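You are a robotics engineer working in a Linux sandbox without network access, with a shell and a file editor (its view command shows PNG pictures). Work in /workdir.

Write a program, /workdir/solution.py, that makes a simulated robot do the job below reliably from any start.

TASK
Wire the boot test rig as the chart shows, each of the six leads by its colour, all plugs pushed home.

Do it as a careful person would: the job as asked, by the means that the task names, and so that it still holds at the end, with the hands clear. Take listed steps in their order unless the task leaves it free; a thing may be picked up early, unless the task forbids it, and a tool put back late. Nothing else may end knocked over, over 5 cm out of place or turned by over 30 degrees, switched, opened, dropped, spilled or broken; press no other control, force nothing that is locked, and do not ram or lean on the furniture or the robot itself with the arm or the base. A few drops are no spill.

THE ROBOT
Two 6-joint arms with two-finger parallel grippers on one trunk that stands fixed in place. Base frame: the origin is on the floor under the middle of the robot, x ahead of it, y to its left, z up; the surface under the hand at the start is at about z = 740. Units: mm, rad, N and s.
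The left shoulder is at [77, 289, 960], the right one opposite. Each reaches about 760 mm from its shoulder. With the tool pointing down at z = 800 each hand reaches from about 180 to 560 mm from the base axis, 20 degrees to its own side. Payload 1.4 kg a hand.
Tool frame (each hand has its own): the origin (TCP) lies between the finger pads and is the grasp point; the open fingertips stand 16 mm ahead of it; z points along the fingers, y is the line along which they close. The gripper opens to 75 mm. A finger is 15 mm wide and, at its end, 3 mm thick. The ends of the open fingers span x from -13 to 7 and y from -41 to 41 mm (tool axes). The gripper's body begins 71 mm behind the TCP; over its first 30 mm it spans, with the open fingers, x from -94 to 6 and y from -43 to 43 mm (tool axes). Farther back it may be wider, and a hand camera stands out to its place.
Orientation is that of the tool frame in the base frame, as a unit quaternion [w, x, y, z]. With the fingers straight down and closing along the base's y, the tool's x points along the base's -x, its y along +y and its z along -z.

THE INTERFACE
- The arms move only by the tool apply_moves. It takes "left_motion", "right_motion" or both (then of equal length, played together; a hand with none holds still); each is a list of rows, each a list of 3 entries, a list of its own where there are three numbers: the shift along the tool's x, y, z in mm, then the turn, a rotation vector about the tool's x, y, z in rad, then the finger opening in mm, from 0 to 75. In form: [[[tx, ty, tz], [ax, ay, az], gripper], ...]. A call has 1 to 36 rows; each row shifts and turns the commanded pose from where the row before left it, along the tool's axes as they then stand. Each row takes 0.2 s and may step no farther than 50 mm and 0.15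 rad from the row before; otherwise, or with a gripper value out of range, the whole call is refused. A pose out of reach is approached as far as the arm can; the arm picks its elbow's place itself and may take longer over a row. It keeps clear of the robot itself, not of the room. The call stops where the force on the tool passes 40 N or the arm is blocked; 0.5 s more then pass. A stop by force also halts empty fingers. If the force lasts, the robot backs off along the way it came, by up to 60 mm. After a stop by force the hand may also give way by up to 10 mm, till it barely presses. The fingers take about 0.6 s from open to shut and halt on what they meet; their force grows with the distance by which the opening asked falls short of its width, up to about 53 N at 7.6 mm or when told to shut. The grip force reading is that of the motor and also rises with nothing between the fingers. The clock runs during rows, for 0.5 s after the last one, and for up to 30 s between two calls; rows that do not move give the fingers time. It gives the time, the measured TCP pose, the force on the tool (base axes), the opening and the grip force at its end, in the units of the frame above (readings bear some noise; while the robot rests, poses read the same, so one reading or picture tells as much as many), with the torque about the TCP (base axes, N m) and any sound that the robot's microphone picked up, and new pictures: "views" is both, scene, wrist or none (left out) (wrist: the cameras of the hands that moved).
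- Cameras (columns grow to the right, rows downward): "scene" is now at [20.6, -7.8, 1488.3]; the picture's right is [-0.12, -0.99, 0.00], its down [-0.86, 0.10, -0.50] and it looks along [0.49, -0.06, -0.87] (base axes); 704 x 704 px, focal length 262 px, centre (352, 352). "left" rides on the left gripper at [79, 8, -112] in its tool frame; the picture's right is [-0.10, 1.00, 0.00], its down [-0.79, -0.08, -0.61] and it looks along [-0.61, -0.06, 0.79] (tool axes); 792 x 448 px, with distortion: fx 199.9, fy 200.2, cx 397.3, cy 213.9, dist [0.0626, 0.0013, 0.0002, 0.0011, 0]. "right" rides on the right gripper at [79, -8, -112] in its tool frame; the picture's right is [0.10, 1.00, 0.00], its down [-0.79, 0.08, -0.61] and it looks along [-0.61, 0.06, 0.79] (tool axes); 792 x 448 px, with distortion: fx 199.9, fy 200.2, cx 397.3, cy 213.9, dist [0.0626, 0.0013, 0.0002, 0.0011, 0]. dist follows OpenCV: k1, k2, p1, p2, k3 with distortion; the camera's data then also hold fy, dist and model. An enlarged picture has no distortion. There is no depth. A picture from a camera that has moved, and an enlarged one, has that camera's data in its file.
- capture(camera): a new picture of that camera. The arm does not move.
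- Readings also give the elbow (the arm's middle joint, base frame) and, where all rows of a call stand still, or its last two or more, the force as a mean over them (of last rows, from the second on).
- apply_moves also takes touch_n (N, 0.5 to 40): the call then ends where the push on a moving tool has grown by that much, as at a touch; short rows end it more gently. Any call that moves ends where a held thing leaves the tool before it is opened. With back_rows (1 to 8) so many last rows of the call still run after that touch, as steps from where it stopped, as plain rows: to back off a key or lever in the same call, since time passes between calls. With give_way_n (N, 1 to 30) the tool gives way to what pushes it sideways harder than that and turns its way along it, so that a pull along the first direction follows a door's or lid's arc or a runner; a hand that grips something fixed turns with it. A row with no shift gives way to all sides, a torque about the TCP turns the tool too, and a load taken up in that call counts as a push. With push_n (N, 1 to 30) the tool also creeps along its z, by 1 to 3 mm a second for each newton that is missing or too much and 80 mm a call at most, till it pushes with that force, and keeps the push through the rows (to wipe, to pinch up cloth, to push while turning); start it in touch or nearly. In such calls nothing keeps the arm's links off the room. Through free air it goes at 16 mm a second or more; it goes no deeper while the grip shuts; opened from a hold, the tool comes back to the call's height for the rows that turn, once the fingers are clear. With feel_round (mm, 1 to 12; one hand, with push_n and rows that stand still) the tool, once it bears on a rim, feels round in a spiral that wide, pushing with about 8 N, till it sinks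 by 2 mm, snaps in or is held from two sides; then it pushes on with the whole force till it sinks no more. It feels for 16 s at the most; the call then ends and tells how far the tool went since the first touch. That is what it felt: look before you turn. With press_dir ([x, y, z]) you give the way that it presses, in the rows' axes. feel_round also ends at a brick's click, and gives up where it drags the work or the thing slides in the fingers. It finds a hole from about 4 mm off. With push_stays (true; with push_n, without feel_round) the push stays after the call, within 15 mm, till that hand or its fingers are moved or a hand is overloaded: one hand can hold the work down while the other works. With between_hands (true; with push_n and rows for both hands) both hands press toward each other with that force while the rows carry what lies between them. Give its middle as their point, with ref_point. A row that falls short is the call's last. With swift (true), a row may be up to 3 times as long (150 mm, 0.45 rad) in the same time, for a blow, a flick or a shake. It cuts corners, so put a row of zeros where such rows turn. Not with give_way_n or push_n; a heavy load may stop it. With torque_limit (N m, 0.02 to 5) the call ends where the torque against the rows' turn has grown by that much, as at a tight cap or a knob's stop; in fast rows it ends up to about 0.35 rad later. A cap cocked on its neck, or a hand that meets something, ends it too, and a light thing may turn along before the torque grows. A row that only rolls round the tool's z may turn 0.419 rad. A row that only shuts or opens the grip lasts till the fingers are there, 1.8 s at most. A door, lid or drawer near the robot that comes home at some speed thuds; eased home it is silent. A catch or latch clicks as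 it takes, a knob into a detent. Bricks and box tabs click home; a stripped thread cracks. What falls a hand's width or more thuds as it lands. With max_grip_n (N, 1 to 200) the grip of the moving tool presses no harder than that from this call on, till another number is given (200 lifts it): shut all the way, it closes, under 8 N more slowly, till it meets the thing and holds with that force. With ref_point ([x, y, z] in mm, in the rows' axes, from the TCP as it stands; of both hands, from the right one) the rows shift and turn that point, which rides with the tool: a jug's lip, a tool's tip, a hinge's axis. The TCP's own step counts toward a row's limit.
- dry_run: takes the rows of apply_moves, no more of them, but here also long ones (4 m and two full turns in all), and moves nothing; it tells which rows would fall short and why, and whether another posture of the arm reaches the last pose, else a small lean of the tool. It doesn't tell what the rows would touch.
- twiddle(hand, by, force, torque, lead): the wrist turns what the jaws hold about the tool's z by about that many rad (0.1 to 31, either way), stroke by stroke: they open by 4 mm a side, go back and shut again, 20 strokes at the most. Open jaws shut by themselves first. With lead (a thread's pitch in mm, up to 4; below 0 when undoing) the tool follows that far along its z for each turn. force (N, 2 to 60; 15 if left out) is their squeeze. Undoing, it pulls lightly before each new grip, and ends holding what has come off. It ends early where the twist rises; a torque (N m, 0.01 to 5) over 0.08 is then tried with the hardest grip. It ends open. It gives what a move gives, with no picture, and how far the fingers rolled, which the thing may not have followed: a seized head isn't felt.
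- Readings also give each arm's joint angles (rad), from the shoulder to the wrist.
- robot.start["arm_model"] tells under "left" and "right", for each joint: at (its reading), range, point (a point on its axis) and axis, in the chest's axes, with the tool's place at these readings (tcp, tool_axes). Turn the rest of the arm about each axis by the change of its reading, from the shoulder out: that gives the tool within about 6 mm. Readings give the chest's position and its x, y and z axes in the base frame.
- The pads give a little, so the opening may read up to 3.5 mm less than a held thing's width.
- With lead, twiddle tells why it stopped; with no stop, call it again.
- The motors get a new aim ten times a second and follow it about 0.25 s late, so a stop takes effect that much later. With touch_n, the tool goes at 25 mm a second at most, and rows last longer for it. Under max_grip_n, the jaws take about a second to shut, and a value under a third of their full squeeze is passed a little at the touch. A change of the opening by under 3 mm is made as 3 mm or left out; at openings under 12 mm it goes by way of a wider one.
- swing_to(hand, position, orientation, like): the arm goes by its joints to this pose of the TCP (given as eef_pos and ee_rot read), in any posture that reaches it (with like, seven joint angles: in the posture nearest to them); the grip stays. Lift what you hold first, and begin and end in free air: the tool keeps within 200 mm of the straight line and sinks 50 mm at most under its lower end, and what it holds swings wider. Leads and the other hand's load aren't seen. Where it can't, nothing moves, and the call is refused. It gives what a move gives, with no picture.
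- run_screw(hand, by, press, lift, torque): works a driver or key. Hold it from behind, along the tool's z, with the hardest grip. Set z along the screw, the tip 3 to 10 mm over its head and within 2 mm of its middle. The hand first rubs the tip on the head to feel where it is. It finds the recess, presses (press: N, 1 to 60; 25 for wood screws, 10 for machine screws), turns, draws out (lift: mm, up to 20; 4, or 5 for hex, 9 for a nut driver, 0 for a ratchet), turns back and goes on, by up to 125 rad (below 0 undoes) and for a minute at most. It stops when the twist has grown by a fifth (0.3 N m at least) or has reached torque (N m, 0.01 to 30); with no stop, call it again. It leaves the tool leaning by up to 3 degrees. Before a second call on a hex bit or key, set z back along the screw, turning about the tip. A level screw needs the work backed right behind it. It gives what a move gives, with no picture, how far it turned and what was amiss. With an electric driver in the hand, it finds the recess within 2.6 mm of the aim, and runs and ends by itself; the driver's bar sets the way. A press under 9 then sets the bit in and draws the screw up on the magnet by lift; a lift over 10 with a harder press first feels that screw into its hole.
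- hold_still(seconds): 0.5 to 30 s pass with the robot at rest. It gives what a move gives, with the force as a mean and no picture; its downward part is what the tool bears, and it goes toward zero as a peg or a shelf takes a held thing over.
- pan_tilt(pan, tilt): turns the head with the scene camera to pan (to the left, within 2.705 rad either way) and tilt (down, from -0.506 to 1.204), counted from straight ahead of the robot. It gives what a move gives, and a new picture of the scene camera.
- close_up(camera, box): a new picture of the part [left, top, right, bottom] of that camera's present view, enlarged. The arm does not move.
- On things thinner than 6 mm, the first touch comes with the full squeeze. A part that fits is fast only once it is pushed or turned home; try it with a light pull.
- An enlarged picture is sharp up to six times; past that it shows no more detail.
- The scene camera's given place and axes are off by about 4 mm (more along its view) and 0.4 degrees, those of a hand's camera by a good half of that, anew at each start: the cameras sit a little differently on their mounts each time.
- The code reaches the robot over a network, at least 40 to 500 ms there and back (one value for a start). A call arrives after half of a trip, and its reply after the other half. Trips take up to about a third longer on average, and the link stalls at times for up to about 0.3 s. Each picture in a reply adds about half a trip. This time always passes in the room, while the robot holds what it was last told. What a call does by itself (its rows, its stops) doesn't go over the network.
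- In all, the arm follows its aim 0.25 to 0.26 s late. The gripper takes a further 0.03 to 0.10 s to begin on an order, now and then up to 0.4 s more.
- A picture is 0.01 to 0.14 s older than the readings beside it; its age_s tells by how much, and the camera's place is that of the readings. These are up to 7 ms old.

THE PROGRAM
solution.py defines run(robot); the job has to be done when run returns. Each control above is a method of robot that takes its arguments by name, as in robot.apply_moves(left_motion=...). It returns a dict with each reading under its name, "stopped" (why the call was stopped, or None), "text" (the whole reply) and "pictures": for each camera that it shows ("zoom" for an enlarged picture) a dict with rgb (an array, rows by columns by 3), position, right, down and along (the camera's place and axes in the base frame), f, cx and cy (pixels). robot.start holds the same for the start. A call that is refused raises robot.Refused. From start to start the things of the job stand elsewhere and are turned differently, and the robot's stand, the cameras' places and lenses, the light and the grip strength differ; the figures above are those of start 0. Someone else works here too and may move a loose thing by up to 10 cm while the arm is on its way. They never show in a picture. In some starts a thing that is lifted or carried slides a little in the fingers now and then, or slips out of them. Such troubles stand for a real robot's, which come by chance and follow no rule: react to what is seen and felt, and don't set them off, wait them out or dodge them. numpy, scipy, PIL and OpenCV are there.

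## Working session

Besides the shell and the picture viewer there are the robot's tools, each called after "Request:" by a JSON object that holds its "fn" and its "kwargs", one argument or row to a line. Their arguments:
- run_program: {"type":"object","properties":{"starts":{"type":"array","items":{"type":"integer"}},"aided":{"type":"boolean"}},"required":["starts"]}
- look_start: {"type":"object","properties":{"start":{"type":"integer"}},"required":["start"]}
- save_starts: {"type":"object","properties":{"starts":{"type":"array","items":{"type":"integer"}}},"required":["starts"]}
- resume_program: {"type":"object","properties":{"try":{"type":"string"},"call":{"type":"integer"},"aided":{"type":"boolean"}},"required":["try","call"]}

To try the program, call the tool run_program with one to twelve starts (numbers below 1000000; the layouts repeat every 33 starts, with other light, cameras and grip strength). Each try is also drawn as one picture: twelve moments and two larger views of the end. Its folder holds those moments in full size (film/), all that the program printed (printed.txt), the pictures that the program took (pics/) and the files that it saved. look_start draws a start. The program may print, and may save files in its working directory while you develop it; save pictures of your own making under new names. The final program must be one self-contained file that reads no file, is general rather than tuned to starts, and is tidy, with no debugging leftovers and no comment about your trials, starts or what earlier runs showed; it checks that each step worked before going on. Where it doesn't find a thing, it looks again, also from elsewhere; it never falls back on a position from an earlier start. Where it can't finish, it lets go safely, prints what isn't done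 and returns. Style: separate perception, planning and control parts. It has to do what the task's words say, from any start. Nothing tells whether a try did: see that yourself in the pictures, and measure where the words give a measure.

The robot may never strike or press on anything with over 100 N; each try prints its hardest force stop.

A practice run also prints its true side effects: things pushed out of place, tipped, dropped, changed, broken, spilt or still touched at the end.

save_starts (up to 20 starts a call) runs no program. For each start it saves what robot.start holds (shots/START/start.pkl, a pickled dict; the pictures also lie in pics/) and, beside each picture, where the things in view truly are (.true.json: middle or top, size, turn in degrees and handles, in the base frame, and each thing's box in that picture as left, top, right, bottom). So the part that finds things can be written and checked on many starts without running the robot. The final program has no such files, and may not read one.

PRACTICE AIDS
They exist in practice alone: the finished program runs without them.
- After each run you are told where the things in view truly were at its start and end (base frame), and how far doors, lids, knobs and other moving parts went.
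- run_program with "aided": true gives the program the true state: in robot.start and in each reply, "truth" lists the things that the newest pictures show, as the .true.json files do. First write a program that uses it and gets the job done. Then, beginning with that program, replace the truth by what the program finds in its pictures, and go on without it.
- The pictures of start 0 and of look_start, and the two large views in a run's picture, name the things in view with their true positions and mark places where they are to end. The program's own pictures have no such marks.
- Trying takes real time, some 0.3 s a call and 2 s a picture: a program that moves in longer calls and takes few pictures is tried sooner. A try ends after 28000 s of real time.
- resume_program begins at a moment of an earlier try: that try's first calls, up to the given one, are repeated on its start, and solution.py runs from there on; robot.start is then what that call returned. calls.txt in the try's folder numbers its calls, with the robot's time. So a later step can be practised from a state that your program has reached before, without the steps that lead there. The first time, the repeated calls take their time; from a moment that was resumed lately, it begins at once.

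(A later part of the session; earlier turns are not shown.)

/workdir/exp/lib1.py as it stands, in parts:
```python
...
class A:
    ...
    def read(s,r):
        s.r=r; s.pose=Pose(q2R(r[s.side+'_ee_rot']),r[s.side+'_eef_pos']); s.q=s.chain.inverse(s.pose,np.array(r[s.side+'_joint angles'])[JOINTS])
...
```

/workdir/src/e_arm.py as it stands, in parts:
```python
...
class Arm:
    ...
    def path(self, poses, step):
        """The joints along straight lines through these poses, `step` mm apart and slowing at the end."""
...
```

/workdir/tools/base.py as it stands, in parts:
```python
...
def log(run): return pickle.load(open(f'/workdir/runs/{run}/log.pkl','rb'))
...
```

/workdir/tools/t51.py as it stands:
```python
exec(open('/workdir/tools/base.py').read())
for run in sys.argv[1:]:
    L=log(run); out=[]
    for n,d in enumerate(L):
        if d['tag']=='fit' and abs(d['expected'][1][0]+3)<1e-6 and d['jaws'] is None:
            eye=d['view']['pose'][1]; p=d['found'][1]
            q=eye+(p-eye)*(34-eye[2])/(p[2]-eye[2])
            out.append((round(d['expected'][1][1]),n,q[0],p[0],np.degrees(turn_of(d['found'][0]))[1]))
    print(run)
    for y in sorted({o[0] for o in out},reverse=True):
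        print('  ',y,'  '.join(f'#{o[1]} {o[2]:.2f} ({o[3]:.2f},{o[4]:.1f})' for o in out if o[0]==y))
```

Request:
{"fn": "run_program", "kwargs": {
  "starts": [48,51,55,58,61,63,34,35,36,38,41,42]
}}

```text
start 48: the program ran to its end; ended at 673 s after 332 calls; force stops 0; side effects: none; picture: runs/021_start48/film.png
truly, at the start (base frame, mm): red lead middle [316.0, 355.0, 742.0]; red plug middle [410.0, 326.0, 746.0], turned -124.0 degrees; red plug middle [374.0, 276.0, 746.0], turned -126.0 degrees; black lead middle [402.0, 283.0, 742.0]; black plug middle [497.0, 306.0, 746.0], turned -94.0 degrees; black plug middle [493.0, 247.0, 746.0], turned -94.0 degrees; yellow lead middle [342.0, 68.0, 742.0]; yellow plug middle [434.0, 101.0, 746.0], turned -88.0 degrees; yellow plug middle [436.0, 41.0, 746.0], turned -88.0 degrees; white lead middle [314.0, -39.0, 742.0]; white plug middle [409.0, -38.0, 746.0], turned -108.0 degrees; white plug middle [391.0, -95.0, 746.0], turned -108.0 degrees; blue lead middle [361.0, -254.0, 742.0]; blue plug middle [431.0, -190.0, 744.0], turned -66.0 degrees; blue plug middle [456.0, -244.0, 744.0], turned -66.0 degrees; green lead middle [365.0, -354.0, 742.0]
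truly, at the end (base frame, mm): red lead middle [444.0, 289.0, 760.0]; red plug middle [532.0, 355.0, 774.0], turned -90.0 degrees; red plug middle [532.0, 224.0, 774.0], turned -90.0 degrees; black lead middle [454.0, 208.0, 761.0]; black plug middle [532.0, 305.0, 774.0], turned -90.0 degrees; black plug middle [532.0, 108.0, 774.0], turned -90.0 degrees; yellow lead middle [443.0, 117.0, 757.0]; yellow plug middle [532.0, 176.0, 774.0], turned -90.0 degrees; yellow plug middle [532.0, 60.0, 774.0], turned -90.0 degrees; white lead middle [440.0, -22.0, 758.0]; white plug middle [529.0, 12.0, 774.0], turned -90.0 degrees; white plug middle [529.0, -53.0, 774.0], turned -90.0 degrees; blue lead middle [444.0, -170.0, 758.0]; blue plug middle [528.0, -106.0, 774.0], turned -89.0 degrees; blue plug middle [528.0, -235.0, 774.0], turned -91.0 degrees; green lead middle [448.0, -240.0, 761.0]
All twelve plugs are home.

start 51: the program ran to its end; ended at 676 s after 332 calls; force stops 0; side effects: none; picture: runs/021_start51/film.png
truly, at the start (base frame, mm): red lead middle [377.0, 420.0, 742.0]; red plug middle [475.0, 422.0, 746.0], turned -106.0 degrees; red plug middle [458.0, 365.0, 746.0], turned -106.0 degrees; black lead middle [365.0, 238.0, 742.0]; black plug middle [463.0, 254.0, 746.0], turned -99.0 degrees; black plug middle [454.0, 194.0, 746.0], turned -99.0 degrees; yellow lead middle [330.0, 40.0, 743.0]; yellow plug middle [372.0, 123.0, 746.0], turned -52.0 degrees; yellow plug middle [439.0, 62.0, 746.0], turned -66.0 degrees; white lead middle [328.0, 15.0, 743.0]; white plug middle [422.0, 0.0, 746.0], turned -116.0 degrees; white plug middle [395.0, -53.0, 746.0], turned -118.0 degrees; blue lead middle [397.0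, -203.0, 742.0]; blue plug middle [473.0, -147.0, 744.0], turned -72.0 degrees; blue plug middle [492.0, -204.0, 744.0], turned -72.0 degrees; green lead middle [361.0, -338.0, 742.0]
truly, at the end (base frame, mm): red lead middle [444.0, 289.0, 758.0]; red plug middle [532.0, 355.0, 774.0], turned -90.0 degrees; red plug middle [532.0, 224.0, 774.0], turned -90.0 degrees; black lead middle [455.0, 207.0, 760.0]; black plug middle [532.0, 305.0, 774.0], turned -90.0 degrees; black plug middle [532.0, 108.0, 774.0], turned -90.0 degrees; yellow lead middle [443.0, 107.0, 761.0]; yellow plug middle [532.0, 176.0, 774.0], turned -90.0 degrees; yellow plug middle [532.0, 60.0, 774.0], turned -90.0 degrees; white lead middle [450.0, 9.0, 760.0]; white plug middle [529.0, 12.0, 774.0], turned -90.0 degrees; white plug middle [529.0, -53.0, 774.0], turned -90.0 degrees; blue lead middle [444.0, -170.0, 758.0]; blue plug middle [528.0, -105.0, 774.0], turned -89.0 degrees; blue plug middle [528.0, -235.0, 774.0], turned -90.0 degrees; green lead middle [448.0, -241.0, 761.0]
All twelve plugs are home.

start 55: the program ran to its end; ended at 700 s after 350 calls; force stops 0; side effects: none; picture: runs/021_start55/film.png
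truly, at the start (base frame, mm): red lead middle [258.0, 320.0, 742.0]; red plug middle [333.0, 383.0, 746.0], turned -68.0 degrees; red plug middle [356.0, 327.0, 746.0], turned -68.0 degrees; black lead middle [382.0, 323.0, 742.0]; black plug middle [480.0, 329.0, 746.0], turned -104.0 degrees; black plug middle [466.0, 271.0, 746.0], turned -104.0 degrees; yellow lead middle [331.0, 131.0, 742.0]; yellow plug middle [428.0, 118.0, 746.0], turned -115.0 degrees; yellow plug middle [402.0, 64.0, 746.0], turned -115.0 degrees; white lead middle [361.0, -89.0, 744.0]; white plug middle [426.0, -20.0, 746.0], turned -62.0 degrees; white plug middle [455.0, -72.0, 746.0], turned -61.0 degrees; blue lead middle [320.0, -107.0, 743.0]; blue plug middle [414.0, -124.0, 745.0], turned -118.0 degrees; blue plug middle [385.0, -177.0, 744.0], turned -119.0 degrees; green lead middle [418.0, -392.0, 742.0]
truly, at the end (base frame, mm): red lead middle [444.0, 338.0, 757.0]; red plug middle [532.0, 405.0, 774.0], turned -90.0 degrees; red plug middle [532.0, 274.0, 774.0], turned -90.0 degrees; black lead middle [455.0, 257.0, 758.0]; black plug middle [532.0, 355.0, 774.0], turned -90.0 degrees; black plug middle [532.0, 158.0, 774.0], turned -90.0 degrees; yellow lead middle [443.0, 167.0, 758.0]; yellow plug middle [532.0, 226.0, 774.0], turned -90.0 degrees; yellow plug middle [532.0, 110.0, 774.0], turned -90.0 degrees; white lead middle [446.0, 5.0, 761.0]; white plug middle [529.0, 62.0, 774.0], turned -90.0 degrees; white plug middle [529.0, -3.0, 774.0], turned -89.0 degrees; blue lead middle [449.0, -101.0, 759.0]; blue plug middle [528.0, -55.0, 774.0], turned -90.0 degrees; blue plug middle [528.0, -185.0, 774.0], turned -90.0 degrees; green lead middle [449.0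, -190.0, 760.0]
All twelve plugs are home.

start 58: the program ran to its end; ended at 921 s after 426 calls; force stops 0; side effects: none; picture: runs/021_start58/film.png
truly, at the start (base frame, mm): red lead middle [276.0, 493.0, 742.0]; red plug middle [371.0, 471.0, 746.0], turned -121.0 degrees; red plug middle [340.0, 420.0, 746.0], turned -121.0 degrees; black lead middle [343.0, 312.0, 742.0]; black plug middle [421.0, 372.0, 746.0], turned -70.0 degrees; black plug middle [441.0, 315.0, 746.0], turned -70.0 degrees; yellow lead middle [307.0, 218.0, 742.0]; yellow plug middle [399.0, 251.0, 746.0], turned -87.0 degrees; yellow plug middle [401.0, 191.0, 746.0], turned -87.0 degrees; white lead middle [343.0, -52.0, 742.0]; white plug middle [407.0, -31.0, 746.0], turned -63.0 degrees; white plug middle [435.0, -85.0, 746.0], turned -63.0 degrees; blue lead middle [253.0, -103.0, 742.0]; blue plug middle [342.0, -69.0, 744.0], turned -88.0 degrees; blue plug middle [345.0, -129.0, 744.0], turned -88.0 degrees; green lead middle [266.0, -182.0, 742.0]
truly, at the end (base frame, mm): red lead middle [394.0, 389.0, 758.0]; red plug middle [482.0, 455.0, 774.0], turned -90.0 degrees; red plug middle [482.0, 324.0, 774.0], turned -90.0 degrees; black lead middle [440.0, 309.0, 765.0]; black plug middle [482.0, 405.0, 774.0], turned -90.0 degrees; black plug middle [482.0, 208.0, 774.0], turned -91.0 degrees; yellow lead middle [393.0, 217.0, 757.0]; yellow plug middle [482.0, 276.0, 774.0], turned -91.0 degrees; yellow plug middle [482.0, 160.0, 774.0], turned -90.0 degrees; white lead middle [427.0, 125.0, 772.0]; white plug middle [479.0, 112.0, 774.0], turned -90.0 degrees; white plug middle [479.0, 47.0, 774.0], turned -91.0 degrees; blue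 lead middle [394.0, -70.0, 758.0]; blue plug middle [478.0, -5.0, 774.0], turned -90.0 degrees; blue plug middle [478.0, -135.0, 774.0], turned -90.0 degrees; green lead middle [398.0, -141.0, 761.0]
All twelve plugs are home.

start 61: the program ran to its end; ended at 823 s after 347 calls; force stops 0; side effects: none; picture: runs/021_start61/film.png
truly, at the start (base frame, mm): red lead middle [383.0, 402.0, 742.0]; red plug middle [478.0, 377.0, 746.0], turned -122.0 degrees; red plug middle [445.0, 327.0, 746.0], turned -122.0 degrees; black lead middle [292.0, 275.0, 743.0]; black plug middle [388.0, 249.0, 746.0], turned -123.0 degrees; black plug middle [354.0, 199.0, 746.0], turned -122.0 degrees; yellow lead middle [369.0, 213.0, 742.0]; yellow plug middle [467.0, 211.0, 746.0], turned -108.0 degrees; yellow plug middle [449.0, 154.0, 746.0], turned -108.0 degrees; white lead middle [402.0, -92.0, 742.0]; white plug middle [495.0, -72.0, 746.0], turned -96.0 degrees; white plug middle [489.0, -131.0, 746.0], turned -96.0 degrees; blue lead middle [317.0, -148.0, 742.0]; blue plug middle [412.0, -140.0, 744.0], turned -103.0 degrees; blue plug middle [398.0, -198.0, 744.0], turned -103.0 degrees; green lead middle [385.0, -316.0, 742.0]
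truly, at the end (base frame, mm): red lead middle [444.0, 339.0, 757.0]; red plug middle [532.0, 405.0, 774.0], turned -90.0 degrees; red plug middle [532.0, 274.0, 774.0], turned -90.0 degrees; black lead middle [454.0, 256.0, 763.0]; black plug middle [532.0, 355.0, 774.0], turned -90.0 degrees; black plug middle [532.0, 158.0, 774.0], turned -90.0 degrees; yellow lead middle [443.0, 167.0, 757.0]; yellow plug middle [532.0, 226.0, 774.0], turned -90.0 degrees; yellow plug middle [532.0, 110.0, 774.0], turned -90.0 degrees; white lead middle [459.0, 57.0, 760.0]; white plug middle [529.0, 62.0, 774.0], turned -90.0 degrees; white plug middle [529.0, -3.0, 774.0], turned -90.0 degrees; blue lead middle [444.0, -120.0, 758.0]; blue plug middle [528.0, -55.0, 774.0], turned -90.0 degrees; blue plug middle [528.0, -185.0, 774.0], turned -90.0 degrees; green lead middle [448.0, -190.0, 761.0]
All twelve plugs are home.

start 63: the program ran to its end; ended at 852 s after 400 calls; force stops 0; side effects: none; picture: runs/021_start63/film.png
truly, at the start (base frame, mm): red lead middle [294.0, 297.0, 742.0]; red plug middle [390.0, 279.0, 746.0], turned -119.0 degrees; red plug middle [361.0, 226.0, 746.0], turned -119.0 degrees; black lead middle [387.0, 144.0, 742.0]; black plug middle [486.0, 144.0, 746.0], turned -108.0 degrees; black plug middle [467.0, 87.0, 746.0], turned -108.0 degrees; yellow lead middle [397.0, 2.0, 742.0]; yellow plug middle [493.0, 21.0, 746.0], turned -96.0 degrees; yellow plug middle [487.0, -39.0, 746.0], turned -96.0 degrees; white lead middle [324.0, -143.0, 743.0]; white plug middle [415.0, -114.0, 746.0], turned -91.0 degrees; white plug middle [414.0, -175.0, 746.0], turned -90.0 degrees; blue lead middle [396.0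, -194.0, 742.0]; blue plug middle [488.0, -172.0, 744.0], turned -95.0 degrees; blue plug middle [483.0, -232.0, 744.0], turned -95.0 degrees; green lead middle [382.0, -273.0, 742.0]
truly, at the end (base frame, mm): red lead middle [444.0, 239.0, 758.0]; red plug middle [532.0, 305.0, 774.0], turned -90.0 degrees; red plug middle [532.0, 174.0, 774.0], turned -90.0 degrees; black lead middle [455.0, 158.0, 760.0]; black plug middle [532.0, 255.0, 774.0], turned -90.0 degrees; black plug middle [532.0, 58.0, 774.0], turned -90.0 degrees; yellow lead middle [443.0, 68.0, 758.0]; yellow plug middle [532.0, 126.0, 774.0], turned -90.0 degrees; yellow plug middle [532.0, 10.0, 774.0], turned -90.0 degrees; white lead middle [440.0, -70.0, 758.0]; white plug middle [529.0, -38.0, 774.0], turned -90.0 degrees; white plug middle [529.0, -103.0, 774.0], turned -90.0 degrees; blue lead middle [444.0, -219.0, 759.0]; blue plug middle [528.0, -155.0, 774.0], turned -90.0 degrees; blue plug middle [528.0, -285.0, 774.0], turned -90.0 degrees; green lead middle [467.0, -308.0, 767.0]
The right hand stops: the pin doesn't find the socket.
The right hand stops: the pin doesn't find the socket.
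All twelve plugs are home.

start 34: the program ran to its end; ended at 726 s after 347 calls; force stops 0; side effects: none; picture: runs/021_start34/film.png
truly, at the start (base frame, mm): red lead middle [291.0, 340.0, 742.0]; red plug middle [389.0, 347.0, 746.0], turned -104.0 degrees; red plug middle [375.0, 289.0, 746.0], turned -104.0 degrees; black lead middle [274.0, 183.0, 744.0]; black plug middle [368.0, 211.0, 746.0], turned -91.0 degrees; black plug middle [367.0, 151.0, 746.0], turned -93.0 degrees; yellow lead middle [290.0, 113.0, 742.0]; yellow plug middle [384.0, 88.0, 746.0], turned -122.0 degrees; yellow plug middle [353.0, 37.0, 746.0], turned -121.0 degrees; white lead middle [279.0, -74.0, 742.0]; white plug middle [363.0, -30.0, 746.0], turned -81.0 degrees; white plug middle [372.0, -89.0, 746.0], turned -81.0 degrees; blue lead middle [271.0, -159.0, 742.0]; blue plug middle [363.0, -184.0, 744.0], turned -124.0 degrees; blue plug middle [330.0, -234.0, 744.0], turned -124.0 degrees; green lead middle [344.0, -276.0, 742.0]
truly, at the end (base frame, mm): red lead middle [394.0, 290.0, 757.0]; red plug middle [482.0, 355.0, 774.0], turned -90.0 degrees; red plug middle [482.0, 224.0, 774.0], turned -90.0 degrees; black lead middle [406.0, 205.0, 759.0]; black plug middle [482.0, 305.0, 774.0], turned -90.0 degrees; black plug middle [482.0, 108.0, 774.0], turned -91.0 degrees; yellow lead middle [393.0, 117.0, 758.0]; yellow plug middle [482.0, 176.0, 774.0], turned -90.0 degrees; yellow plug middle [482.0, 60.0, 774.0], turned -90.0 degrees; white lead middle [390.0, -21.0, 758.0]; white plug middle [479.0, 12.0, 774.0], turned -90.0 degrees; white plug middle [479.0, -53.0, 774.0], turned -90.0 degrees; blue lead middle [393.0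, -170.0, 760.0]; blue plug middle [478.0, -105.0, 774.0], turned -89.0 degrees; blue plug middle [478.0, -235.0, 774.0], turned -90.0 degrees; green lead middle [401.0, -248.0, 759.0]
All twelve plugs are home.

start 35: the program ran to its end; ended at 692 s after 335 calls; force stops 0; side effects: none; picture: runs/021_start35/film.png
truly, at the start (base frame, mm): red lead middle [274.0, 307.0, 742.0]; red plug middle [365.0, 341.0, 746.0], turned -87.0 degrees; red plug middle [368.0, 281.0, 746.0], turned -87.0 degrees; black lead middle [372.0, 242.0, 742.0]; black plug middle [466.0, 274.0, 746.0], turned -92.0 degrees; black plug middle [465.0, 214.0, 746.0], turned -92.0 degrees; yellow lead middle [320.0, 80.0, 742.0]; yellow plug middle [414.0, 108.0, 746.0], turned -91.0 degrees; yellow plug middle [413.0, 48.0, 746.0], turned -91.0 degrees; white lead middle [355.0, -47.0, 742.0]; white plug middle [446.0, -73.0, 746.0], turned -124.0 degrees; white plug middle [413.0, -122.0, 746.0], turned -124.0 degrees; blue lead middle [329.0, -181.0, 742.0]; blue plug middle [423.0, -196.0, 744.0], turned -118.0 degrees; blue plug middle [395.0, -249.0, 744.0], turned -118.0 degrees; green lead middle [396.0, -347.0, 742.0]
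truly, at the end (base frame, mm): red lead middle [444.0, 289.0, 757.0]; red plug middle [532.0, 355.0, 774.0], turned -90.0 degrees; red plug middle [532.0, 224.0, 774.0], turned -90.0 degrees; black lead middle [455.0, 207.0, 759.0]; black plug middle [532.0, 305.0, 774.0], turned -90.0 degrees; black plug middle [532.0, 108.0, 774.0], turned -90.0 degrees; yellow lead middle [443.0, 118.0, 758.0]; yellow plug middle [532.0, 176.0, 774.0], turned -90.0 degrees; yellow plug middle [532.0, 60.0, 774.0], turned -90.0 degrees; white lead middle [440.0, -21.0, 758.0]; white plug middle [529.0, 12.0, 774.0], turned -90.0 degrees; white plug middle [529.0, -53.0, 774.0], turned -90.0 degrees; blue lead middle [444.0, -170.0, 758.0]; blue plug middle [528.0, -105.0, 774.0], turned -90.0 degrees; blue plug middle [528.0, -235.0, 774.0], turned -90.0 degrees; green lead middle [448.0, -241.0, 761.0]
All twelve plugs are home.

start 36: the program ran to its end; ended at 781 s after 368 calls; force stops 0; side effects: none; picture: runs/021_start36/film.png
truly, at the start (base frame, mm): red lead middle [341.0, 342.0, 742.0]; red plug middle [427.0, 385.0, 746.0], turned -78.0 degrees; red plug middle [439.0, 326.0, 746.0], turned -78.0 degrees; black lead middle [272.0, 261.0, 742.0]; black plug middle [360.0, 307.0, 746.0], turned -80.0 degrees; black plug middle [370.0, 248.0, 746.0], turned -80.0 degrees; yellow lead middle [286.0, 128.0, 742.0]; yellow plug middle [377.0, 164.0, 746.0], turned -86.0 degrees; yellow plug middle [381.0, 104.0, 746.0], turned -86.0 degrees; white lead middle [280.0, -22.0, 742.0]; white plug middle [367.0, 16.0, 746.0], turned -85.0 degrees; white plug middle [373.0, -44.0, 746.0], turned -85.0 degrees; blue lead middle [226.0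, -132.0, 742.0]; blue plug middle [308.0, -83.0, 744.0], turned -77.0 degrees; blue plug middle [321.0, -142.0, 744.0], turned -77.0 degrees; green lead middle [323.0, -274.0, 742.0]
truly, at the end (base frame, mm): red lead middle [431.0, 361.0, 798.0]; red plug middle [482.0, 405.0, 774.0], turned -90.0 degrees; red plug middle [482.0, 274.0, 774.0], turned -90.0 degrees; black lead middle [405.0, 256.0, 761.0]; black plug middle [482.0, 355.0, 774.0], turned -90.0 degrees; black plug middle [482.0, 158.0, 774.0], turned -90.0 degrees; yellow lead middle [393.0, 167.0, 757.0]; yellow plug middle [482.0, 226.0, 774.0], turned -90.0 degrees; yellow plug middle [482.0, 110.0, 774.0], turned -90.0 degrees; white lead middle [390.0, 29.0, 759.0]; white plug middle [479.0, 62.0, 774.0], turned -90.0 degrees; white plug middle [479.0, -3.0, 775.0], turned -90.0 degrees; blue lead middle [394.0, -120.0, 758.0]; blue plug middle [478.0, -55.0, 774.0], turned -90.0 degrees; blue plug middle [478.0, -185.0, 774.0], turned -90.0 degrees; green lead middle [398.0, -190.0, 760.0]
All twelve plugs are home.

start 38: the program ran to its end; ended at 700 s after 350 calls; force stops 0; side effects: none; picture: runs/021_start38/film.png
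truly, at the start (base frame, mm): red lead middle [348.0, 369.0, 742.0]; red plug middle [442.0, 394.0, 746.0], turned -93.0 degrees; red plug middle [439.0, 334.0, 746.0], turned -93.0 degrees; black lead middle [329.0, 215.0, 742.0]; black plug middle [416.0, 263.0, 746.0], turned -79.0 degrees; black plug middle [427.0, 204.0, 746.0], turned -79.0 degrees; yellow lead middle [374.0, 69.0, 742.0]; yellow plug middle [465.0, 104.0, 746.0], turned -86.0 degrees; yellow plug middle [469.0, 44.0, 746.0], turned -86.0 degrees; white lead middle [322.0, -41.0, 742.0]; white plug middle [411.0, -6.0, 746.0], turned -87.0 degrees; white plug middle [414.0, -66.0, 746.0], turned -87.0 degrees; blue lead middle [375.0, -149.0, 742.0]; blue plug middle [469.0, -163.0, 744.0], turned -117.0 degrees; blue plug middle [442.0, -217.0, 744.0], turned -117.0 degrees; green lead middle [330.0, -297.0, 742.0]
truly, at the end (base frame, mm): red lead middle [444.0, 289.0, 758.0]; red plug middle [532.0, 355.0, 774.0], turned -90.0 degrees; red plug middle [532.0, 224.0, 774.0], turned -90.0 degrees; black lead middle [458.0, 208.0, 758.0]; black plug middle [532.0, 305.0, 774.0], turned -90.0 degrees; black plug middle [532.0, 108.0, 774.0], turned -90.0 degrees; yellow lead middle [443.0, 118.0, 757.0]; yellow plug middle [532.0, 176.0, 774.0], turned -90.0 degrees; yellow plug middle [532.0, 60.0, 774.0], turned -90.0 degrees; white lead middle [440.0, -21.0, 759.0]; white plug middle [529.0, 12.0, 774.0], turned -91.0 degrees; white plug middle [529.0, -53.0, 774.0], turned -89.0 degrees; blue lead middle [444.0, -170.0, 758.0]; blue plug middle [528.0, -105.0, 774.0], turned -90.0 degrees; blue plug middle [528.0, -235.0, 774.0], turned -90.0 degrees; green lead middle [448.0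, -241.0, 761.0]
All twelve plugs are home.

start 41: the program ran to its end; ended at 808 s after 401 calls; force stops 0; side effects: none; picture: runs/021_start41/film.png
truly, at the start (base frame, mm): red lead middle [397.0, 278.0, 742.0]; red plug middle [461.0, 352.0, 746.0], turned -58.0 degrees; red plug middle [493.0, 301.0, 746.0], turned -58.0 degrees; black lead middle [327.0, 170.0, 742.0]; black plug middle [425.0, 213.0, 746.0], turned -76.0 degrees; black plug middle [414.0, 148.0, 746.0], turned -84.0 degrees; yellow lead middle [357.0, 73.0, 742.0]; yellow plug middle [456.0, 78.0, 746.0], turned -100.0 degrees; yellow plug middle [440.0, 22.0, 746.0], turned -105.0 degrees; white lead middle [353.0, -112.0, 742.0]; white plug middle [436.0, -66.0, 746.0], turned -79.0 degrees; white plug middle [447.0, -125.0, 746.0], turned -79.0 degrees; blue lead middle [340.0, -205.0, 743.0]; blue plug middle [419.0, -187.0, 744.0], turned -80.0 degrees; blue plug middle [428.0, -246.0, 744.0], turned -80.0 degrees; green lead middle [246.0, -218.0, 740.0]
truly, at the end (base frame, mm): red lead middle [444.0, 289.0, 757.0]; red plug middle [532.0, 355.0, 774.0], turned -90.0 degrees; red plug middle [532.0, 224.0, 774.0], turned -90.0 degrees; black lead middle [454.0, 207.0, 762.0]; black plug middle [532.0, 305.0, 774.0], turned -90.0 degrees; black plug middle [532.0, 108.0, 774.0], turned -90.0 degrees; yellow lead middle [443.0, 118.0, 760.0]; yellow plug middle [532.0, 176.0, 774.0], turned -90.0 degrees; yellow plug middle [532.0, 60.0, 774.0], turned -90.0 degrees; white lead middle [440.0, -19.0, 759.0]; white plug middle [529.0, 12.0, 774.0], turned -90.0 degrees; white plug middle [529.0, -53.0, 774.0], turned -90.0 degrees; blue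 lead middle [448.0, -156.0, 757.0]; blue plug middle [528.0, -105.0, 774.0], turned -90.0 degrees; blue plug middle [528.0, -235.0, 774.0], turned -91.0 degrees; green lead middle [448.0, -240.0, 761.0]
All twelve plugs are home.

start 42: the program ran to its end; ended at 621 s after 323 calls; force stops 0; side effects: none; picture: runs/021_start42/film.png
truly, at the start (base frame, mm): red lead middle [381.0, 231.0, 742.0]; red plug middle [454.0, 297.0, 746.0], turned -66.0 degrees; red plug middle [478.0, 242.0, 746.0], turned -66.0 degrees; black lead middle [293.0, 153.0, 742.0]; black plug middle [391.0, 164.0, 746.0], turned -102.0 degrees; black plug middle [379.0, 106.0, 746.0], turned -102.0 degrees; yellow lead middle [362.0, -10.0, 742.0]; yellow plug middle [432.0, 59.0, 746.0], turned -63.0 degrees; yellow plug middle [459.0, 6.0, 746.0], turned -63.0 degrees; white lead middle [309.0, -94.0, 742.0]; white plug middle [392.0, -47.0, 746.0], turned -78.0 degrees; white plug middle [404.0, -105.0, 746.0], turned -78.0 degrees; blue lead middle [383.0, -285.0, 742.0]; blue plug middle [460.0, -229.0, 744.0], turned -72.0 degrees; blue plug middle [479.0, -286.0, 744.0], turned -73.0 degrees; green lead middle [349.0, -354.0, 744.0]
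truly, at the end (base frame, mm): red lead middle [444.0, 240.0, 757.0]; red plug middle [532.0, 305.0, 774.0], turned -90.0 degrees; red plug middle [532.0, 174.0, 774.0], turned -90.0 degrees; black lead middle [454.0, 156.0, 762.0]; black plug middle [532.0, 255.0, 774.0], turned -90.0 degrees; black plug middle [532.0, 58.0, 774.0], turned -90.0 degrees; yellow lead middle [443.0, 68.0, 757.0]; yellow plug middle [532.0, 126.0, 774.0], turned -90.0 degrees; yellow plug middle [532.0, 10.0, 774.0], turned -90.0 degrees; white lead middle [440.0, -71.0, 758.0]; white plug middle [529.0, -38.0, 774.0], turned -90.0 degrees; white plug middle [529.0, -103.0, 774.0], turned -90.0 degrees; blue lead middle [444.0, -220.0, 758.0]; blue plug middle [528.0, -155.0, 774.0], turned -90.0 degrees; blue plug middle [528.0, -285.0, 774.0], turned -91.0 degrees; green lead middle [448.0, -291.0, 761.0]
All twelve plugs are home.
```

```bash
cd /workdir && cat > tools/t55.py <<'E'
exec(open('/workdir/tools/base.py').read())
import re
for run in sorted(glob.glob(f'runs/{sys.argv[1]}_start*')):
    run=os.path.basename(run); L=log(run); g={}
    for n,d in enumerate(L):
        if d['tag']=='fit' and abs(d['expected'][1][0]+3)<1e-6 and d['jaws'] is None:
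            eye=d['view']['pose'][1]; p=d['found'][1]
            g.setdefault(round(d['expected'][1][1]),[]).append(((eye+(p-eye)*(34-eye[2])/(p[2]-eye[2]))[0],d['match']))
    T=open(f'runs/{run}/trace.txt').read()
    last=[v[-1] for v in g.values()]
    print(run,len(g),'gap',f'{min(x for x,_ in last):.2f}..{max(x for x,_ in last):.2f} m>={min(m for _,m in last):.2f}','snaps',T.count('snap'),'drags',len(re.findall(r'-> \(',T)),'again',T.count('press_again'),'fail',T.count('FAILED'),'blocked',T.count('blocked'),'lost',T.count('ok=False'),'ease',sum(d['tag']=='ease' for d in L),'other',set(re.findall(r"heard: (\w+)",T))-{'snap'})
E
python tools/t55.py 021; for s in 58 63 41 36; do echo "--- $s"; grep -E "^(==|  FAILED)" runs/021_start$s/trace.txt | cut -c1-150; done
```

```text
021_start34 12 gap -0.28..0.04 m>=0.84 snaps 12 drags 0 again 0 fail 0 blocked 6 lost 1 ease 20 other set()
021_start35 12 gap -0.34..0.02 m>=0.82 snaps 13 drags 0 again 0 fail 0 blocked 8 lost 4 ease 17 other set()
021_start36 12 gap -0.27..0.12 m>=0.85 snaps 13 drags 0 again 1 fail 0 blocked 6 lost 1 ease 25 other set()
021_start38 12 gap -0.43..0.05 m>=0.87 snaps 13 drags 0 again 1 fail 0 blocked 2 lost 8 ease 19 other set()
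021_start41 12 gap -0.32..-0.11 m>=0.81 snaps 14 drags 2 again 1 fail 0 blocked 8 lost 2 ease 18 other set()
021_start42 12 gap -0.30..0.08 m>=0.83 snaps 14 drags 0 again 0 fail 0 blocked 4 lost 4 ease 17 other set()
021_start48 12 gap -0.25..-0.07 m>=0.84 snaps 12 drags 0 again 0 fail 0 blocked 0 lost 0 ease 24 other set()
021_start51 12 gap -0.32..0.12 m>=0.84 snaps 12 drags 0 again 0 fail 0 blocked 0 lost 3 ease 23 other set()
021_start55 12 gap -0.36..0.28 m>=0.84 snaps 15 drags 1 again 0 fail 0 blocked 6 lost 3 ease 20 other set()
021_start58 12 gap -0.39..0.77 m>=0.80 snaps 15 drags 0 again 2 fail 0 blocked 14 lost 6 ease 23 other set()
021_start61 12 gap -0.27..0.18 m>=0.74 snaps 17 drags 0 again 0 fail 0 blocked 10 lost 1 ease 19 other set()
021_start63 12 gap -0.29..-0.00 m>=0.81 snaps 13 drags 1 again 0 fail 2 blocked 4 lost 4 ease 45 other set()
--- 58
== yellow at [-78.01  77.23] yaw 4 sc 1.04 left cost 0.71 tilt 30 back False -> boot IN+
== black at [-58.44 261.6 ] yaw 20 sc 0.99 left cost 1.17 tilt 30 back False -> supply -
== black at [-35.27 197.13] yaw -12 sc 0.88 left cost 0.01 tilt 30 back False -> boot IN-
== white at [ -43.35 -191.43] yaw 28 sc 0.99 right cost 1.21 tilt 30 back False -> fixture POWER
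== white at [ -83.17 -115.99] yaw -40 sc 1.06 left cost -0.36 tilt 30 back False -> boot OUT
== yellow at [-79.19 150.35] yaw 40 sc 0.95 left cost 1.07 tilt 30 back False -> ammeter COM
== press_again (array([  0., 161.,  34.]), False)
== blue at [-133.03 -243.02] yaw 4 sc 1.01 right cost 1.09 tilt 30 back False -> flash USB
== blue at [-130.16 -160.71] yaw 60 sc 0.97 right cost -0.33 tilt 30 back False -> fixture DATA
== green at [-130.48 -351.73] yaw -16 sc 1.05 right cost 1.07 tilt 30 back False -> speaker IN
== green at [-109.86 -260.61] yaw 48 sc 1.04 right cost -0.35 tilt 30 back False -> fixture AUDIO
== red at [-110.94  350.78] yaw -28 sc 0.94 left cost 1.22 tilt 30 back False -> supply +
== red at [-148.25  268.13] yaw -72 sc 0.99 left cost -0.20 tilt 30 back False -> ammeter A
== inspect
== press_again (array([  0., 161.,  34.]), False)
== inspect
--- 63
== black at [-43.93 175.02] yaw -16 sc 0.96 left cost 1.01 tilt 30 back False -> supply -
== black at [-65.06 114.48] yaw -48 sc 0.90 left cost 1.09 tilt 30 back False -> boot IN-
== yellow at [-34.83  54.03] yaw -8 sc 1.01 left cost 0.93 tilt 30 back False -> ammeter COM
== yellow at [-44.13 -10.86] yaw -40 sc 1.03 right cost -0.69 tilt 30 back False -> boot IN+
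== white at [-110.77  -79.03] yaw 0 sc 1.06 right cost 1.10 tilt 30 back False -> boot OUT
== white at [-121.   -160.12] yaw -60 sc 1.05 right cost -0.26 tilt 30 back False -> fixture POWER
== blue at [ -38.14 -138.15] yaw -4 sc 0.97 right cost 1.01 tilt 30 back False -> fixture DATA
== red at [-141.64  307.45] yaw -28 sc 1.03 left cost 1.18 tilt 30 back False -> supply +
== red at [-180.16  241.98] yaw -84 sc 1.01 left cost -0.02 tilt 30 back False -> ammeter A
== green at [ -71.87 -302.84] yaw -20 sc 1.06 right cost 1.29 tilt 30 back False -> speaker IN
== green at [ -48.03 -239.85] yaw 16 sc 1.06 right cost 1.80 tilt 30 back False -> fixture AUDIO
== blue at [ -95.86 -189.82] yaw -20 sc 0.00 right cost 9.42 tilt 17 back False -> (array([-149.52, -177.79,    4.5 ]), -20)
== blue at [-103.48 -207.26] yaw -40 sc 1.01 right cost -0.17 tilt 30 back False -> flash USB
  FAILED Failed("the pin doesn't find the socket") 
== blue at [ -78.49 -255.4 ] yaw -36 sc 0.99 right cost -0.03 tilt 30 back False -> flash USB
  FAILED Failed("the pin doesn't find the socket") 
== blue at [ -79.1  -257.71] yaw -40 sc 0.99 right cost 2.08 tilt 17 back False -> flash USB
== inspect
--- 41
== red at [-68.52 346.06] yaw 32 sc 1.03 left cost 1.19 tilt 30 back False -> supply +
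== red at [-30.3 286.1] yaw 4 sc 0.99 left cost -0.20 tilt 30 back False -> ammeter A
== black at [-115.53  134.82] yaw 8 sc 1.02 left cost 1.01 tilt 30 back False -> boot IN-
== black at [-104.05  214.97] yaw 48 sc 0.97 left cost -0.30 tilt 30 back False -> supply -
== yellow at [-73.46  59.96] yaw -12 sc 1.03 left cost 1.02 tilt 30 back False -> ammeter COM
== yellow at [-92.43  -3.4 ] yaw -52 sc 1.04 left cost -0.64 tilt 30 back False -> boot IN+
== white at [ -79.28 -135.92] yaw 12 sc 1.05 right cost 0.86 tilt 30 back False -> fixture POWER
== blue at [ -99.04 -258.88] yaw 8 sc 0.94 right cost 0.83 tilt 30 back False -> flash USB
== blue at [ -84.64 -180.43] yaw 28 sc 0.93 right cost -0.64 tilt 30 back False -> fixture DATA
== green at [-102.55 -153.99] yaw -8 sc 1.07 right cost 0.86 tilt 30 back False -> fixture AUDIO
== green at [-201.31 -295.86] yaw -92 sc 1.05 right cost 0.66 tilt 17 back False -> speaker IN
== white at [-110.08  -80.5 ] yaw 6 sc 0.00 right cost 10.44 tilt 17 back False -> (array([-164.39,  -89.18,    6.06]), 6)
== white at [-98.23 -37.54] yaw -10 sc 0.00 right cost 11.29 tilt 17 back False -> (array([-149.79,  -18.38,    6.06]), -10)
== white at [-64.49 -32.71] yaw 0 sc 1.06 right cost 0.14 tilt 30 back False -> boot OUT
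== inspect
== press_again (array([  0., -68.,  34.]), False)
== inspect
--- 36
== yellow at [-98.15  39.86] yaw 4 sc 1.03 left cost 0.82 tilt 30 back False -> boot IN+
== yellow at [-96.42 126.56] yaw 44 sc 1.02 left cost -0.65 tilt 30 back False -> ammeter COM
== white at [-109.19  -47.57] yaw 4 sc 1.07 left cost 0.97 tilt 30 back False -> boot OUT
== white at [-102.4 -120.2] yaw -48 sc 1.07 right cost -0.46 tilt 30 back False -> fixture POWER
== red at [-51.82 322.94] yaw 12 sc 1.03 left cost 1.09 tilt 30 back False -> supply +
== red at [-36.95 256.07] yaw -12 sc 0.98 left cost -0.37 tilt 30 back False -> ammeter A
== black at [-110.06  185.24] yaw 12 sc 1.03 left cost 1.17 tilt 30 back False -> boot IN-
== black at [-129.11  246.5 ] yaw 56 sc 0.98 left cost -0.39 tilt 30 back False -> supply -
== blue at [-157.47 -202.92] yaw 12 sc 1.02 right cost 1.34 tilt 30 back False -> flash USB
== blue at [-171.42 -128.38] yaw 80 sc 0.99 right cost -0.11 tilt 30 back False -> fixture DATA
== green at [ -59.5  -332.09] yaw -12 sc 1.05 right cost 1.39 tilt 30 back False -> fixture AUDIO
== green at [ -77.38 -390.26] yaw -64 sc 1.06 right cost -0.73 tilt 30 back False -> speaker IN
== press_again (array([   0., -340.,   34.]), False)
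== inspect
```

```bash
cd /workdir && awk '/== yellow at \[-79.19/,/== blue/' runs/021_start58/trace.txt | cut -c1-150; echo ...; sed -n '/== inspect/,$p' runs/021_start58/trace.txt | awk '/== press_again/,/== inspect/' | head -24 | cut -c1-150; python tools/t51.py 021_start58 021_start41 | grep -E "021| 161 | -68 "; echo;  awk '/== blue at \[-103.48/,/== inspect/' runs/021_start63/trace.txt | grep -v "look#" | cut -c1-150
```

```text
== yellow at [-79.19 150.35] yaw 40 sc 0.95 left cost 1.07 tilt 30 back False -> ammeter COM
    look#83 t=280.4 ok=True p=[-95.74 137.   128.59] corr=[1.01 0.12 0.07] [-0.29 -0.21  0.05] w=28.3
    look#84 t=284.3 ok=True p=[-97.27 137.31  46.56] corr=[0.85 0.91 1.21] [-0.04 -0.03 -0.04] w=28.3
    fit#85 banana m=0.84 p=[-81.64 147.75   6.53] d=[-3.55 -0.41  0.47] [-7.67  0.22 -1.34]
    shut [10.68 -2.06  3.32] 13.1 [0.8, 0.6, 2.9]
    look#86 t=298.0 ok=True p=[-92.05 132.91  40.64] corr=[-0.45 -0.34 -0.64] [-0.13 -0.11  0.07] w=13.3
    fit#87 banana m=0.85 p=[-76.08 146.27  27.98] d=[6.01 0.06 0.45] [-10.53  -1.73   1.02]
    look#88 t=303.6 ok=True p=[-59.93 156.05  44.72] corr=[ 0.17 -2.62 -0.28] [ 0.13  0.47 -0.1 ] w=12.3
    fit#89 banana m=0.88 p=[-39.48 155.97  31.25] d=[ 0.13 -0.14 -0.02] [-0.09 -0.16  0.11]
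    look#91 t=307.7 ok=True p=[-39.67 157.53  46.53] corr=[-0.37 -0.56 -0.05] [-0.04  0.04  0.17] w=12.3
      tip err [-3.22 -3.79 -0.92] [-0.74  0.59 -0.27]
    look#93 t=310.9 ok=True p=[-38.9  158.56  46.29] corr=[-0.06  0.27  0.06] [-0.08  0.1  -0.13] w=12.3
      tip err [-2.32 -2.68 -0.75] [-0.39 -0.04 -0.3 ]
    look#95 t=314.1 ok=True p=[-37.38 159.23  47.2 ] corr=[-0.07  0.13  0.02] [ 0.03 -0.12  0.07] w=12.3
      tip err [-0.73 -1.93  0.32] [-0.24 -0.29 -0.21]
    look#97 t=317.3 ok=True p=[-38.63 159.97  46.92] corr=[-0.05 -0.23 -0.11] [-0.02  0.12 -0.06] w=12.3
      tip err [-2.06 -1.22 -0.2 ] [-0.25  0.07 -0.26]
    push 2 tip=[  1.86 160.73  33.8 ] rot=[-0.52  0.05  0.31] f=[-4.8, -0.6, 0.8]
    push 7 tip=[  9.8  161.33  34.02] rot=[-0.47 -0.48  0.56] f=[-8.6, -0.7, -1.2]
    look#98 t=321.4 ok=True p=[-27.99 160.76  46.54] corr=[-1.1  -0.29 -0.25] [0.01 0.03 0.02] w=12.3
      tip err [ 8.69  0.06 -0.25] [-0.46 -0.44  0.59]
    fit#99 banana m=0.87 p=[ -7.67 160.91  33.92] d=[-0.48 -0.04  0.3 ] [-0.3   0.11 -0.14]
    push 11 tip=[ 12.57 160.87  34.73] rot=[-0.4  -0.47  0.53] f=[-14.6, 0.4, 1.4]
    !! left 326.1 ['heard: snap'] None
    push 16 tip=[ 18.58 161.5   35.17] rot=[-0.1  -0.78  0.7 ] f=[-20.4, 0.4, -0.2]
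    push 21 tip=[ 19.85 161.88  36.15] rot=[-0.09 -1.11  0.67] f=[-22.0, 0.3, -0.9]
    look#100 t=333.9 ok=True p=[-26.09 162.74  75.18] corr=[1.05 0.79 0.33] [ 0.1   0.07 -0.  ] w=28.2
    fit#101 banana m=0.86 p=[ -0.62 160.91  33.89] d=[ 2.38 -0.09 -0.11] [-11.85  -1.48   0.4 ]
    look#102 t=342.9 ok=True p=[-20.93 163.73  77.73] corr=[ 0.4  -0.33 -0.13] [-0.08 -0.12 -0.07] w=28.2
    fit#103 banana m=0.80 p=[ -0.64 160.91  33.9 ] d=[ 2.36 -0.09 -0.1 ] [-11.84  -1.46   0.41]
== press_again (array([  0., 161.,  34.]), False)
    shut [-1.5  -1.35 -2.03] 13.3 [-0.7, 0.5, 3.7]
    look#104 t=350.4 ok=True p=[-24.23 160.02  41.96] corr=[0.07 0.45 0.57] [ 0.05 -0.09  0.11] w=11.4
    fit#105 banana m=0.74 p=[  0.05 160.79  33.68] d=[ 0.82  0.14 -0.5 ] [29.2  -1.19  1.1 ]
    push 5 tip=[ 16.74 162.49  34.55] rot=[ 0.23 -0.19  1.2 ] f=[-9.1, -0.6, 1.5]
    push 11 tip=[ 18.45 162.41  35.22] rot=[ 0.33 -0.62  1.17] f=[-12.4, 0.3, 0.4]
    push 16 tip=[ 19.74 162.14  36.31] rot=[ 0.43 -0.8   1.12] f=[-16.9, 0.5, -1.2]
    push 21 tip=[ 21.18 162.78  36.77] rot=[ 0.33 -1.13  0.97] f=[-20.1, 0.6, -0.8]
    !! left 360.2 [] stopped in row 4 (left hand): the arm was blocked; the commanded pose is now the measured one
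    !! right 360.2 [] stopped in row 4 (left hand): the arm was blocked; the commanded pose is now the measured one
    push 27 tip=[ 18.29 162.24  36.21] rot=[ 0.41 -0.71  1.05] f=[0.6, -0.4, -1.3]
    !! left 362.7 [] stopped in row 9 (left hand): the arm was blocked; the commanded pose is now the measured one
    !! right 362.7 [] stopped in row 9 (left hand): the arm was blocked; the commanded pose is now the measured one
    push 33 tip=[ 19.17 162.13  38.33] rot=[ 0.41 -1.88  1.04] f=[3.3, 0.2, -5.7]
    look#106 t=380.6 ok=True p=[-21.05 160.82  77.45] corr=[-0.07 -0.08 -0.41] [-0.09  0.06 -0.  ] w=27.6
    fit#107 banana m=0.81 p=[ -0.76 160.99  34.13] d=[ 2.24 -0.01  0.13] [-30.52  -1.07  -0.13]
survey#108 red(-142,299,-28;0.99) red(-111,351,-28;0.94) yel(-152,82,152;0.54) whi(-27,-3,-40;0.82) whi(-63,78,100;0.62) blu(-135,-184,0;1.02) blu(-13
== blue at [-133.03 -243.02] yaw 4 sc 1.01 right cost 1.09 tilt 30 back False -> flash USB
...
== press_again (array([  0., 161.,  34.]), False)
    shut [-0.34 -0.62 -1.77] 13.3 [-1.7, 0.0, 2.9]
    look#223 t=772.5 ok=True p=[-22.96 160.22  42.02] corr=[-0.02 -0.42  0.25] [ 0.08 -0.07 -0.11] w=11.4
    fit#224 banana m=0.65 p=[  1.02 160.72  33.44] d=[ 1.66 -0.09 -0.57] [30.25 -1.36  1.01]
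    fit#225 banana m=0.55 p=[  1.62 160.93  32.75] d=[ 2.26  0.11 -1.26] [-0.91 -0.32  0.88]
    push 5 tip=[ 17.75 161.28  33.93] rot=[ 0.17 -0.31  0.91] f=[-9.0, 0.7, 0.3]
    push 11 tip=[ 19.67 162.9   35.26] rot=[ 0.12 -0.63  1.03] f=[-12.6, 0.6, -0.3]
    push 16 tip=[ 20.92 161.82  35.58] rot=[ 0.19 -0.92  1.  ] f=[-16.3, 2.0, -1.9]
    push 21 tip=[ 22.35 161.83  36.34] rot=[ 0.3  -1.24  0.97] f=[-20.1, 1.5, -1.8]
    !! left 782.7 [] stopped in row 4 (left hand): the arm was blocked; the commanded pose is now the measured one
    !! right 782.7 [] stopped in row 4 (left hand): the arm was blocked; the commanded pose is now the measured one
    push 27 tip=[ 18.48 162.43  34.99] rot=[ 0.17 -0.57  0.98] f=[1.5, -0.1, -2.9]
    !! left 785.1 [] stopped in row 9 (left hand): the arm was blocked; the commanded pose is now the measured one
    !! right 785.1 [] stopped in row 9 (left hand): the arm was blocked; the commanded pose is now the measured one
    push 33 tip=[ 20.27 163.15  37.31] rot=[ 0.26 -1.76  1.11] f=[3.1, -1.6, -5.6]
    look#226 t=802.5 ok=True p=[-21.47 160.86  76.17] corr=[-0.08 -0.29 -0.22] [-0.13  0.2   0.07] w=28.5
    fit#227 banana m=0.82 p=[ -0.15 161.11  33.96] d=[ 2.85  0.11 -0.04] [28.74 -0.42 -0.46]
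    look#228 t=807.0 ok=True p=[-22.76  90.31  75.37] corr=[-0.35  0.6  -0.33] [ 0.12 -0.06 -0.03] w=28.5
    fit#229 banana m=0.94 p=[ 0.11 93.16 33.7 ] d=[ 3.11  0.16 -0.3 ] [15.77 -0.68 -0.82]
    look#230 t=811.3 ok=True p=[-21.8   43.8   75.99] corr=[-0.16  0.39 -0.2 ] [ 0.05 -0.12 -0.02] w=28.5
    fit#231 banana m=0.92 p=[-0.16 45.02 34.01] d=[2.84 0.02 0.01] [-0.32 -0.51 -0.01]
    look#232 t=815.5 ok=True p=[-22.96  -4.39  76.09] corr=[-0.25  0.05 -0.16] [ 0.1  -0.01  0.04] w=28.5
    fit#233 barrel m=0.88 p=[-0.26 -3.   34.15] d=[ 2.74 -0.    0.15] [-0.4  -0.1   0.09]
    look#234 t=819.6 ok=True p=[-21.85 -69.13  76.34] corr=[ 0.22  0.58 -0.34] [ 0.04  0.15 -0.05] w=28.5
021_start58
   161 #101 -0.79 (-0.62,-1.5)  #103 -0.79 (-0.64,-1.5)  #107 -0.58 (-0.76,-1.1)  #222 -0.63 (-0.71,-1.1)  #227 -0.21 (-0.15,-0.4)  #253 -0.23 (-0.20,-0.3)
   -68 #63 -0.03 (0.23,0.8)  #235 -0.04 (-0.22,0.3)  #261 0.77 (0.24,0.2)
021_start41
   161 #78 -0.16 (-0.39,-0.4)  #210 -0.09 (-0.22,-0.4)  #240 -0.11 (-0.24,-0.4)
   -68 #108 -0.26 (0.02,0.4)  #219 -0.81 (-0.43,-1.5)  #223 -0.14 (0.15,-0.3)  #249 -0.14 (0.09,-0.3)

== blue at [-103.48 -207.26] yaw -40 sc 1.01 right cost -0.17 tilt 30 back False -> flash USB
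    fit#198 usb m=0.94 p=[-102.43 -207.6     2.58] d=[ 1.02  0.41 -1.92] [ 1.11 -0.35  0.03]
    shut [-0.82 -0.78 -1.79] 15.1 [0.0, -1.1, 2.2]
    fit#200 usb m=0.86 p=[-104.93 -209.98   24.59] d=[-0.68  0.25 -2.5 ] [ 0.3  -0.29  0.43]
    fit#202 usb m=0.90 p=[ -34.63 -243.44   36.84] d=[-1.14 -0.19  0.44] [-0.21  0.44 -0.54]
      tip err [-6.04  5.62 -2.97] [0.88 1.53 0.51]
      tip err [-4.04  4.41 -0.06] [0.36 0.43 0.78]
      tip err [-3.54  3.73 -0.09] [0.42 0.51 0.78]
      tip err [-3.93  3.08 -0.74] [0.47 0.47 0.24]
      tip err [-3.54  3.06 -0.93] [0.36 0.42 0.63]
      tip err [-3.49  2.88 -1.13] [0.22 0.72 0.24]
      tip err [-3.99  2.87 -1.69] [0.51 0.36 0.57]
      tip err [-3.83  2.77 -1.22] [0.31 0.71 0.56]
      tip err [-3.6   2.93 -1.71] [0.27 0.71 0.63]
      tip err [-3.65  3.2  -1.83] [0.23 0.77 0.52]
  FAILED Failed("the pin doesn't find the socket") 
survey#223 red(-140,242,-84;0.59) red(-135,239,164;0.58) yel(-126,144,-168;0.57) yel(-149,81,-96;0.52) blu(-78,-255,-36;0.99) gre(-26,-180,84;0.72) gr
== blue at [ -78.49 -255.4 ] yaw -36 sc 0.99 right cost -0.03 tilt 30 back False -> flash USB
    fit#227 usb m=0.95 p=[ -79.31 -255.56    3.1 ] d=[-0.57 -0.61 -1.4 ] [-0.36 -0.05 -2.76]
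    shut [ 2.03 -1.64 -0.73] 15.1 [0.3, -0.6, 2.0]
    fit#229 usb m=0.97 p=[ -77.43 -258.7    24.81] d=[ 0.63  0.12 -2.85] [ 0.4  -0.04  0.5 ]
    fit#231 usb m=0.83 p=[ -32.37 -251.06   36.29] d=[-0.49 -0.1   0.24] [-0.06  0.05 -0.55]
      tip err [-3.52  1.95  0.56] [0.55 0.65 0.35]
      tip err [-4.39  1.42 -2.45] [0.44 0.71 0.31]
      tip err [-3.82  1.61 -1.2 ] [0.03 0.33 0.46]
      tip err [-3.1   2.23 -0.48] [0.42 0.17 0.33]
      tip err [-2.96  1.78 -1.14] [0.18 0.29 0.47]
      tip err [-3.16  1.93 -1.15] [0.63 0.29 0.13]
      tip err [-3.03  2.07  0.08] [0.3  0.22 0.29]
      tip err [-2.37  1.97 -0.33] [0.54 0.25 0.18]
    push 2 tip=[   0.34 -246.49   34.77] rot=[0.37 0.27 0.04] f=[-6.4, 0.0, 0.6]
    push 7 tip=[   1.45 -245.91   35.58] rot=[ 0.4   0.66 -0.01] f=[-13.3, -0.1, 1.5]
      tip err [0.36 2.86 0.56] [0.32 1.07 0.11]
    fit#249 usb m=0.86 p=[  -9.73 -247.42   35.49] d=[-1.11 -0.26  0.74] [-0.92 -0.3  -0.31]
      tip err [-2.05  3.82 -0.88] [0.36 0.34 0.04]
      tip err [-3.12  2.29 -0.18] [0.03 0.14 0.3 ]
  FAILED Failed("the pin doesn't find the socket") 
survey#254 red(-140,243,-84;0.59) red(-135,239,164;0.58) yel(-124,145,-168;0.56) yel(-149,81,-96;0.52) blu(-79,-258,-40;0.99) gre(-25,-194,84;0.62) gr
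== blue at [ -79.1  -257.71] yaw -40 sc 0.99 right cost 2.08 tilt 17 back False -> flash USB
    fit#258 usb m=0.99 p=[ -78.45 -257.27    2.62] d=[ 0.22  0.76 -1.88] [ 0.58 -0.42  0.73]
    shut [ 1.3  -1.85 -1.54] 15.1 [0.3, -0.2, 2.5]
    fit#260 usb m=0.91 p=[ -77.96 -261.99   24.23] d=[ 0.83  0.16 -2.63] [-0.41  0.05  0.3 ]
    fit#262 usb m=0.91 p=[ -28.4  -253.26   38.27] d=[ 0.   -0.16  0.01] [ 0.27 -0.04 -0.38]
      tip err [ 1.07 -4.24  3.07] [-0.59 -0.26 -0.45]
      tip err [ 0.54 -1.21  0.93] [ 0.21 -0.18 -0.01]
      tip err [-1.36  0.19  0.53] [-0.07 -0.05  0.22]
    push 2 tip=[   2.12 -249.72   33.57] rot=[-0.06  0.29  0.11] f=[-4.8, 0.1, -0.1]
    push 7 tip=[   5.27 -249.63   34.11] rot=[ 0.    0.07 -0.13] f=[-12.5, 0.4, 0.8]
      tip err [ 4.75  0.19 -0.4 ] [-0.14  0.31  0.01]
    fit#270 usb m=0.80 p=[  -4.97 -249.99   34.09] d=[-0.73 -0.17  0.44] [-0.85  1.31 -0.21]
    push 11 tip=[   6.73 -250.45   34.4 ] rot=[-0.91  1.1  -0.21] f=[-9.0, -0.6, 0.2]
    !! right 772.2 ['heard: snap'] None
    push 16 tip=[  11.14 -249.74   35.34] rot=[-0.86  0.07 -0.27] f=[-16.4, -0.2, -1.0]
    !! right 773.8 [] stopped in row 5 (right hand): the arm was blocked (hand on something outside); the commanded pose is now the measured one
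    !! left 773.8 [] stopped in row 5 (right hand): the arm was blocked (hand on something outside); the commanded pose is now the measured one
    push 21 tip=[   9.21 -250.52   34.31] rot=[-1.01  0.53 -0.26] f=[0.1, 0.4, 0.7]
    fit#272 usb m=0.80 p=[  -0.62 -249.83   34.17] d=[2.38 0.17 0.17] [-1.99  0.92 -0.04]
== inspect
```

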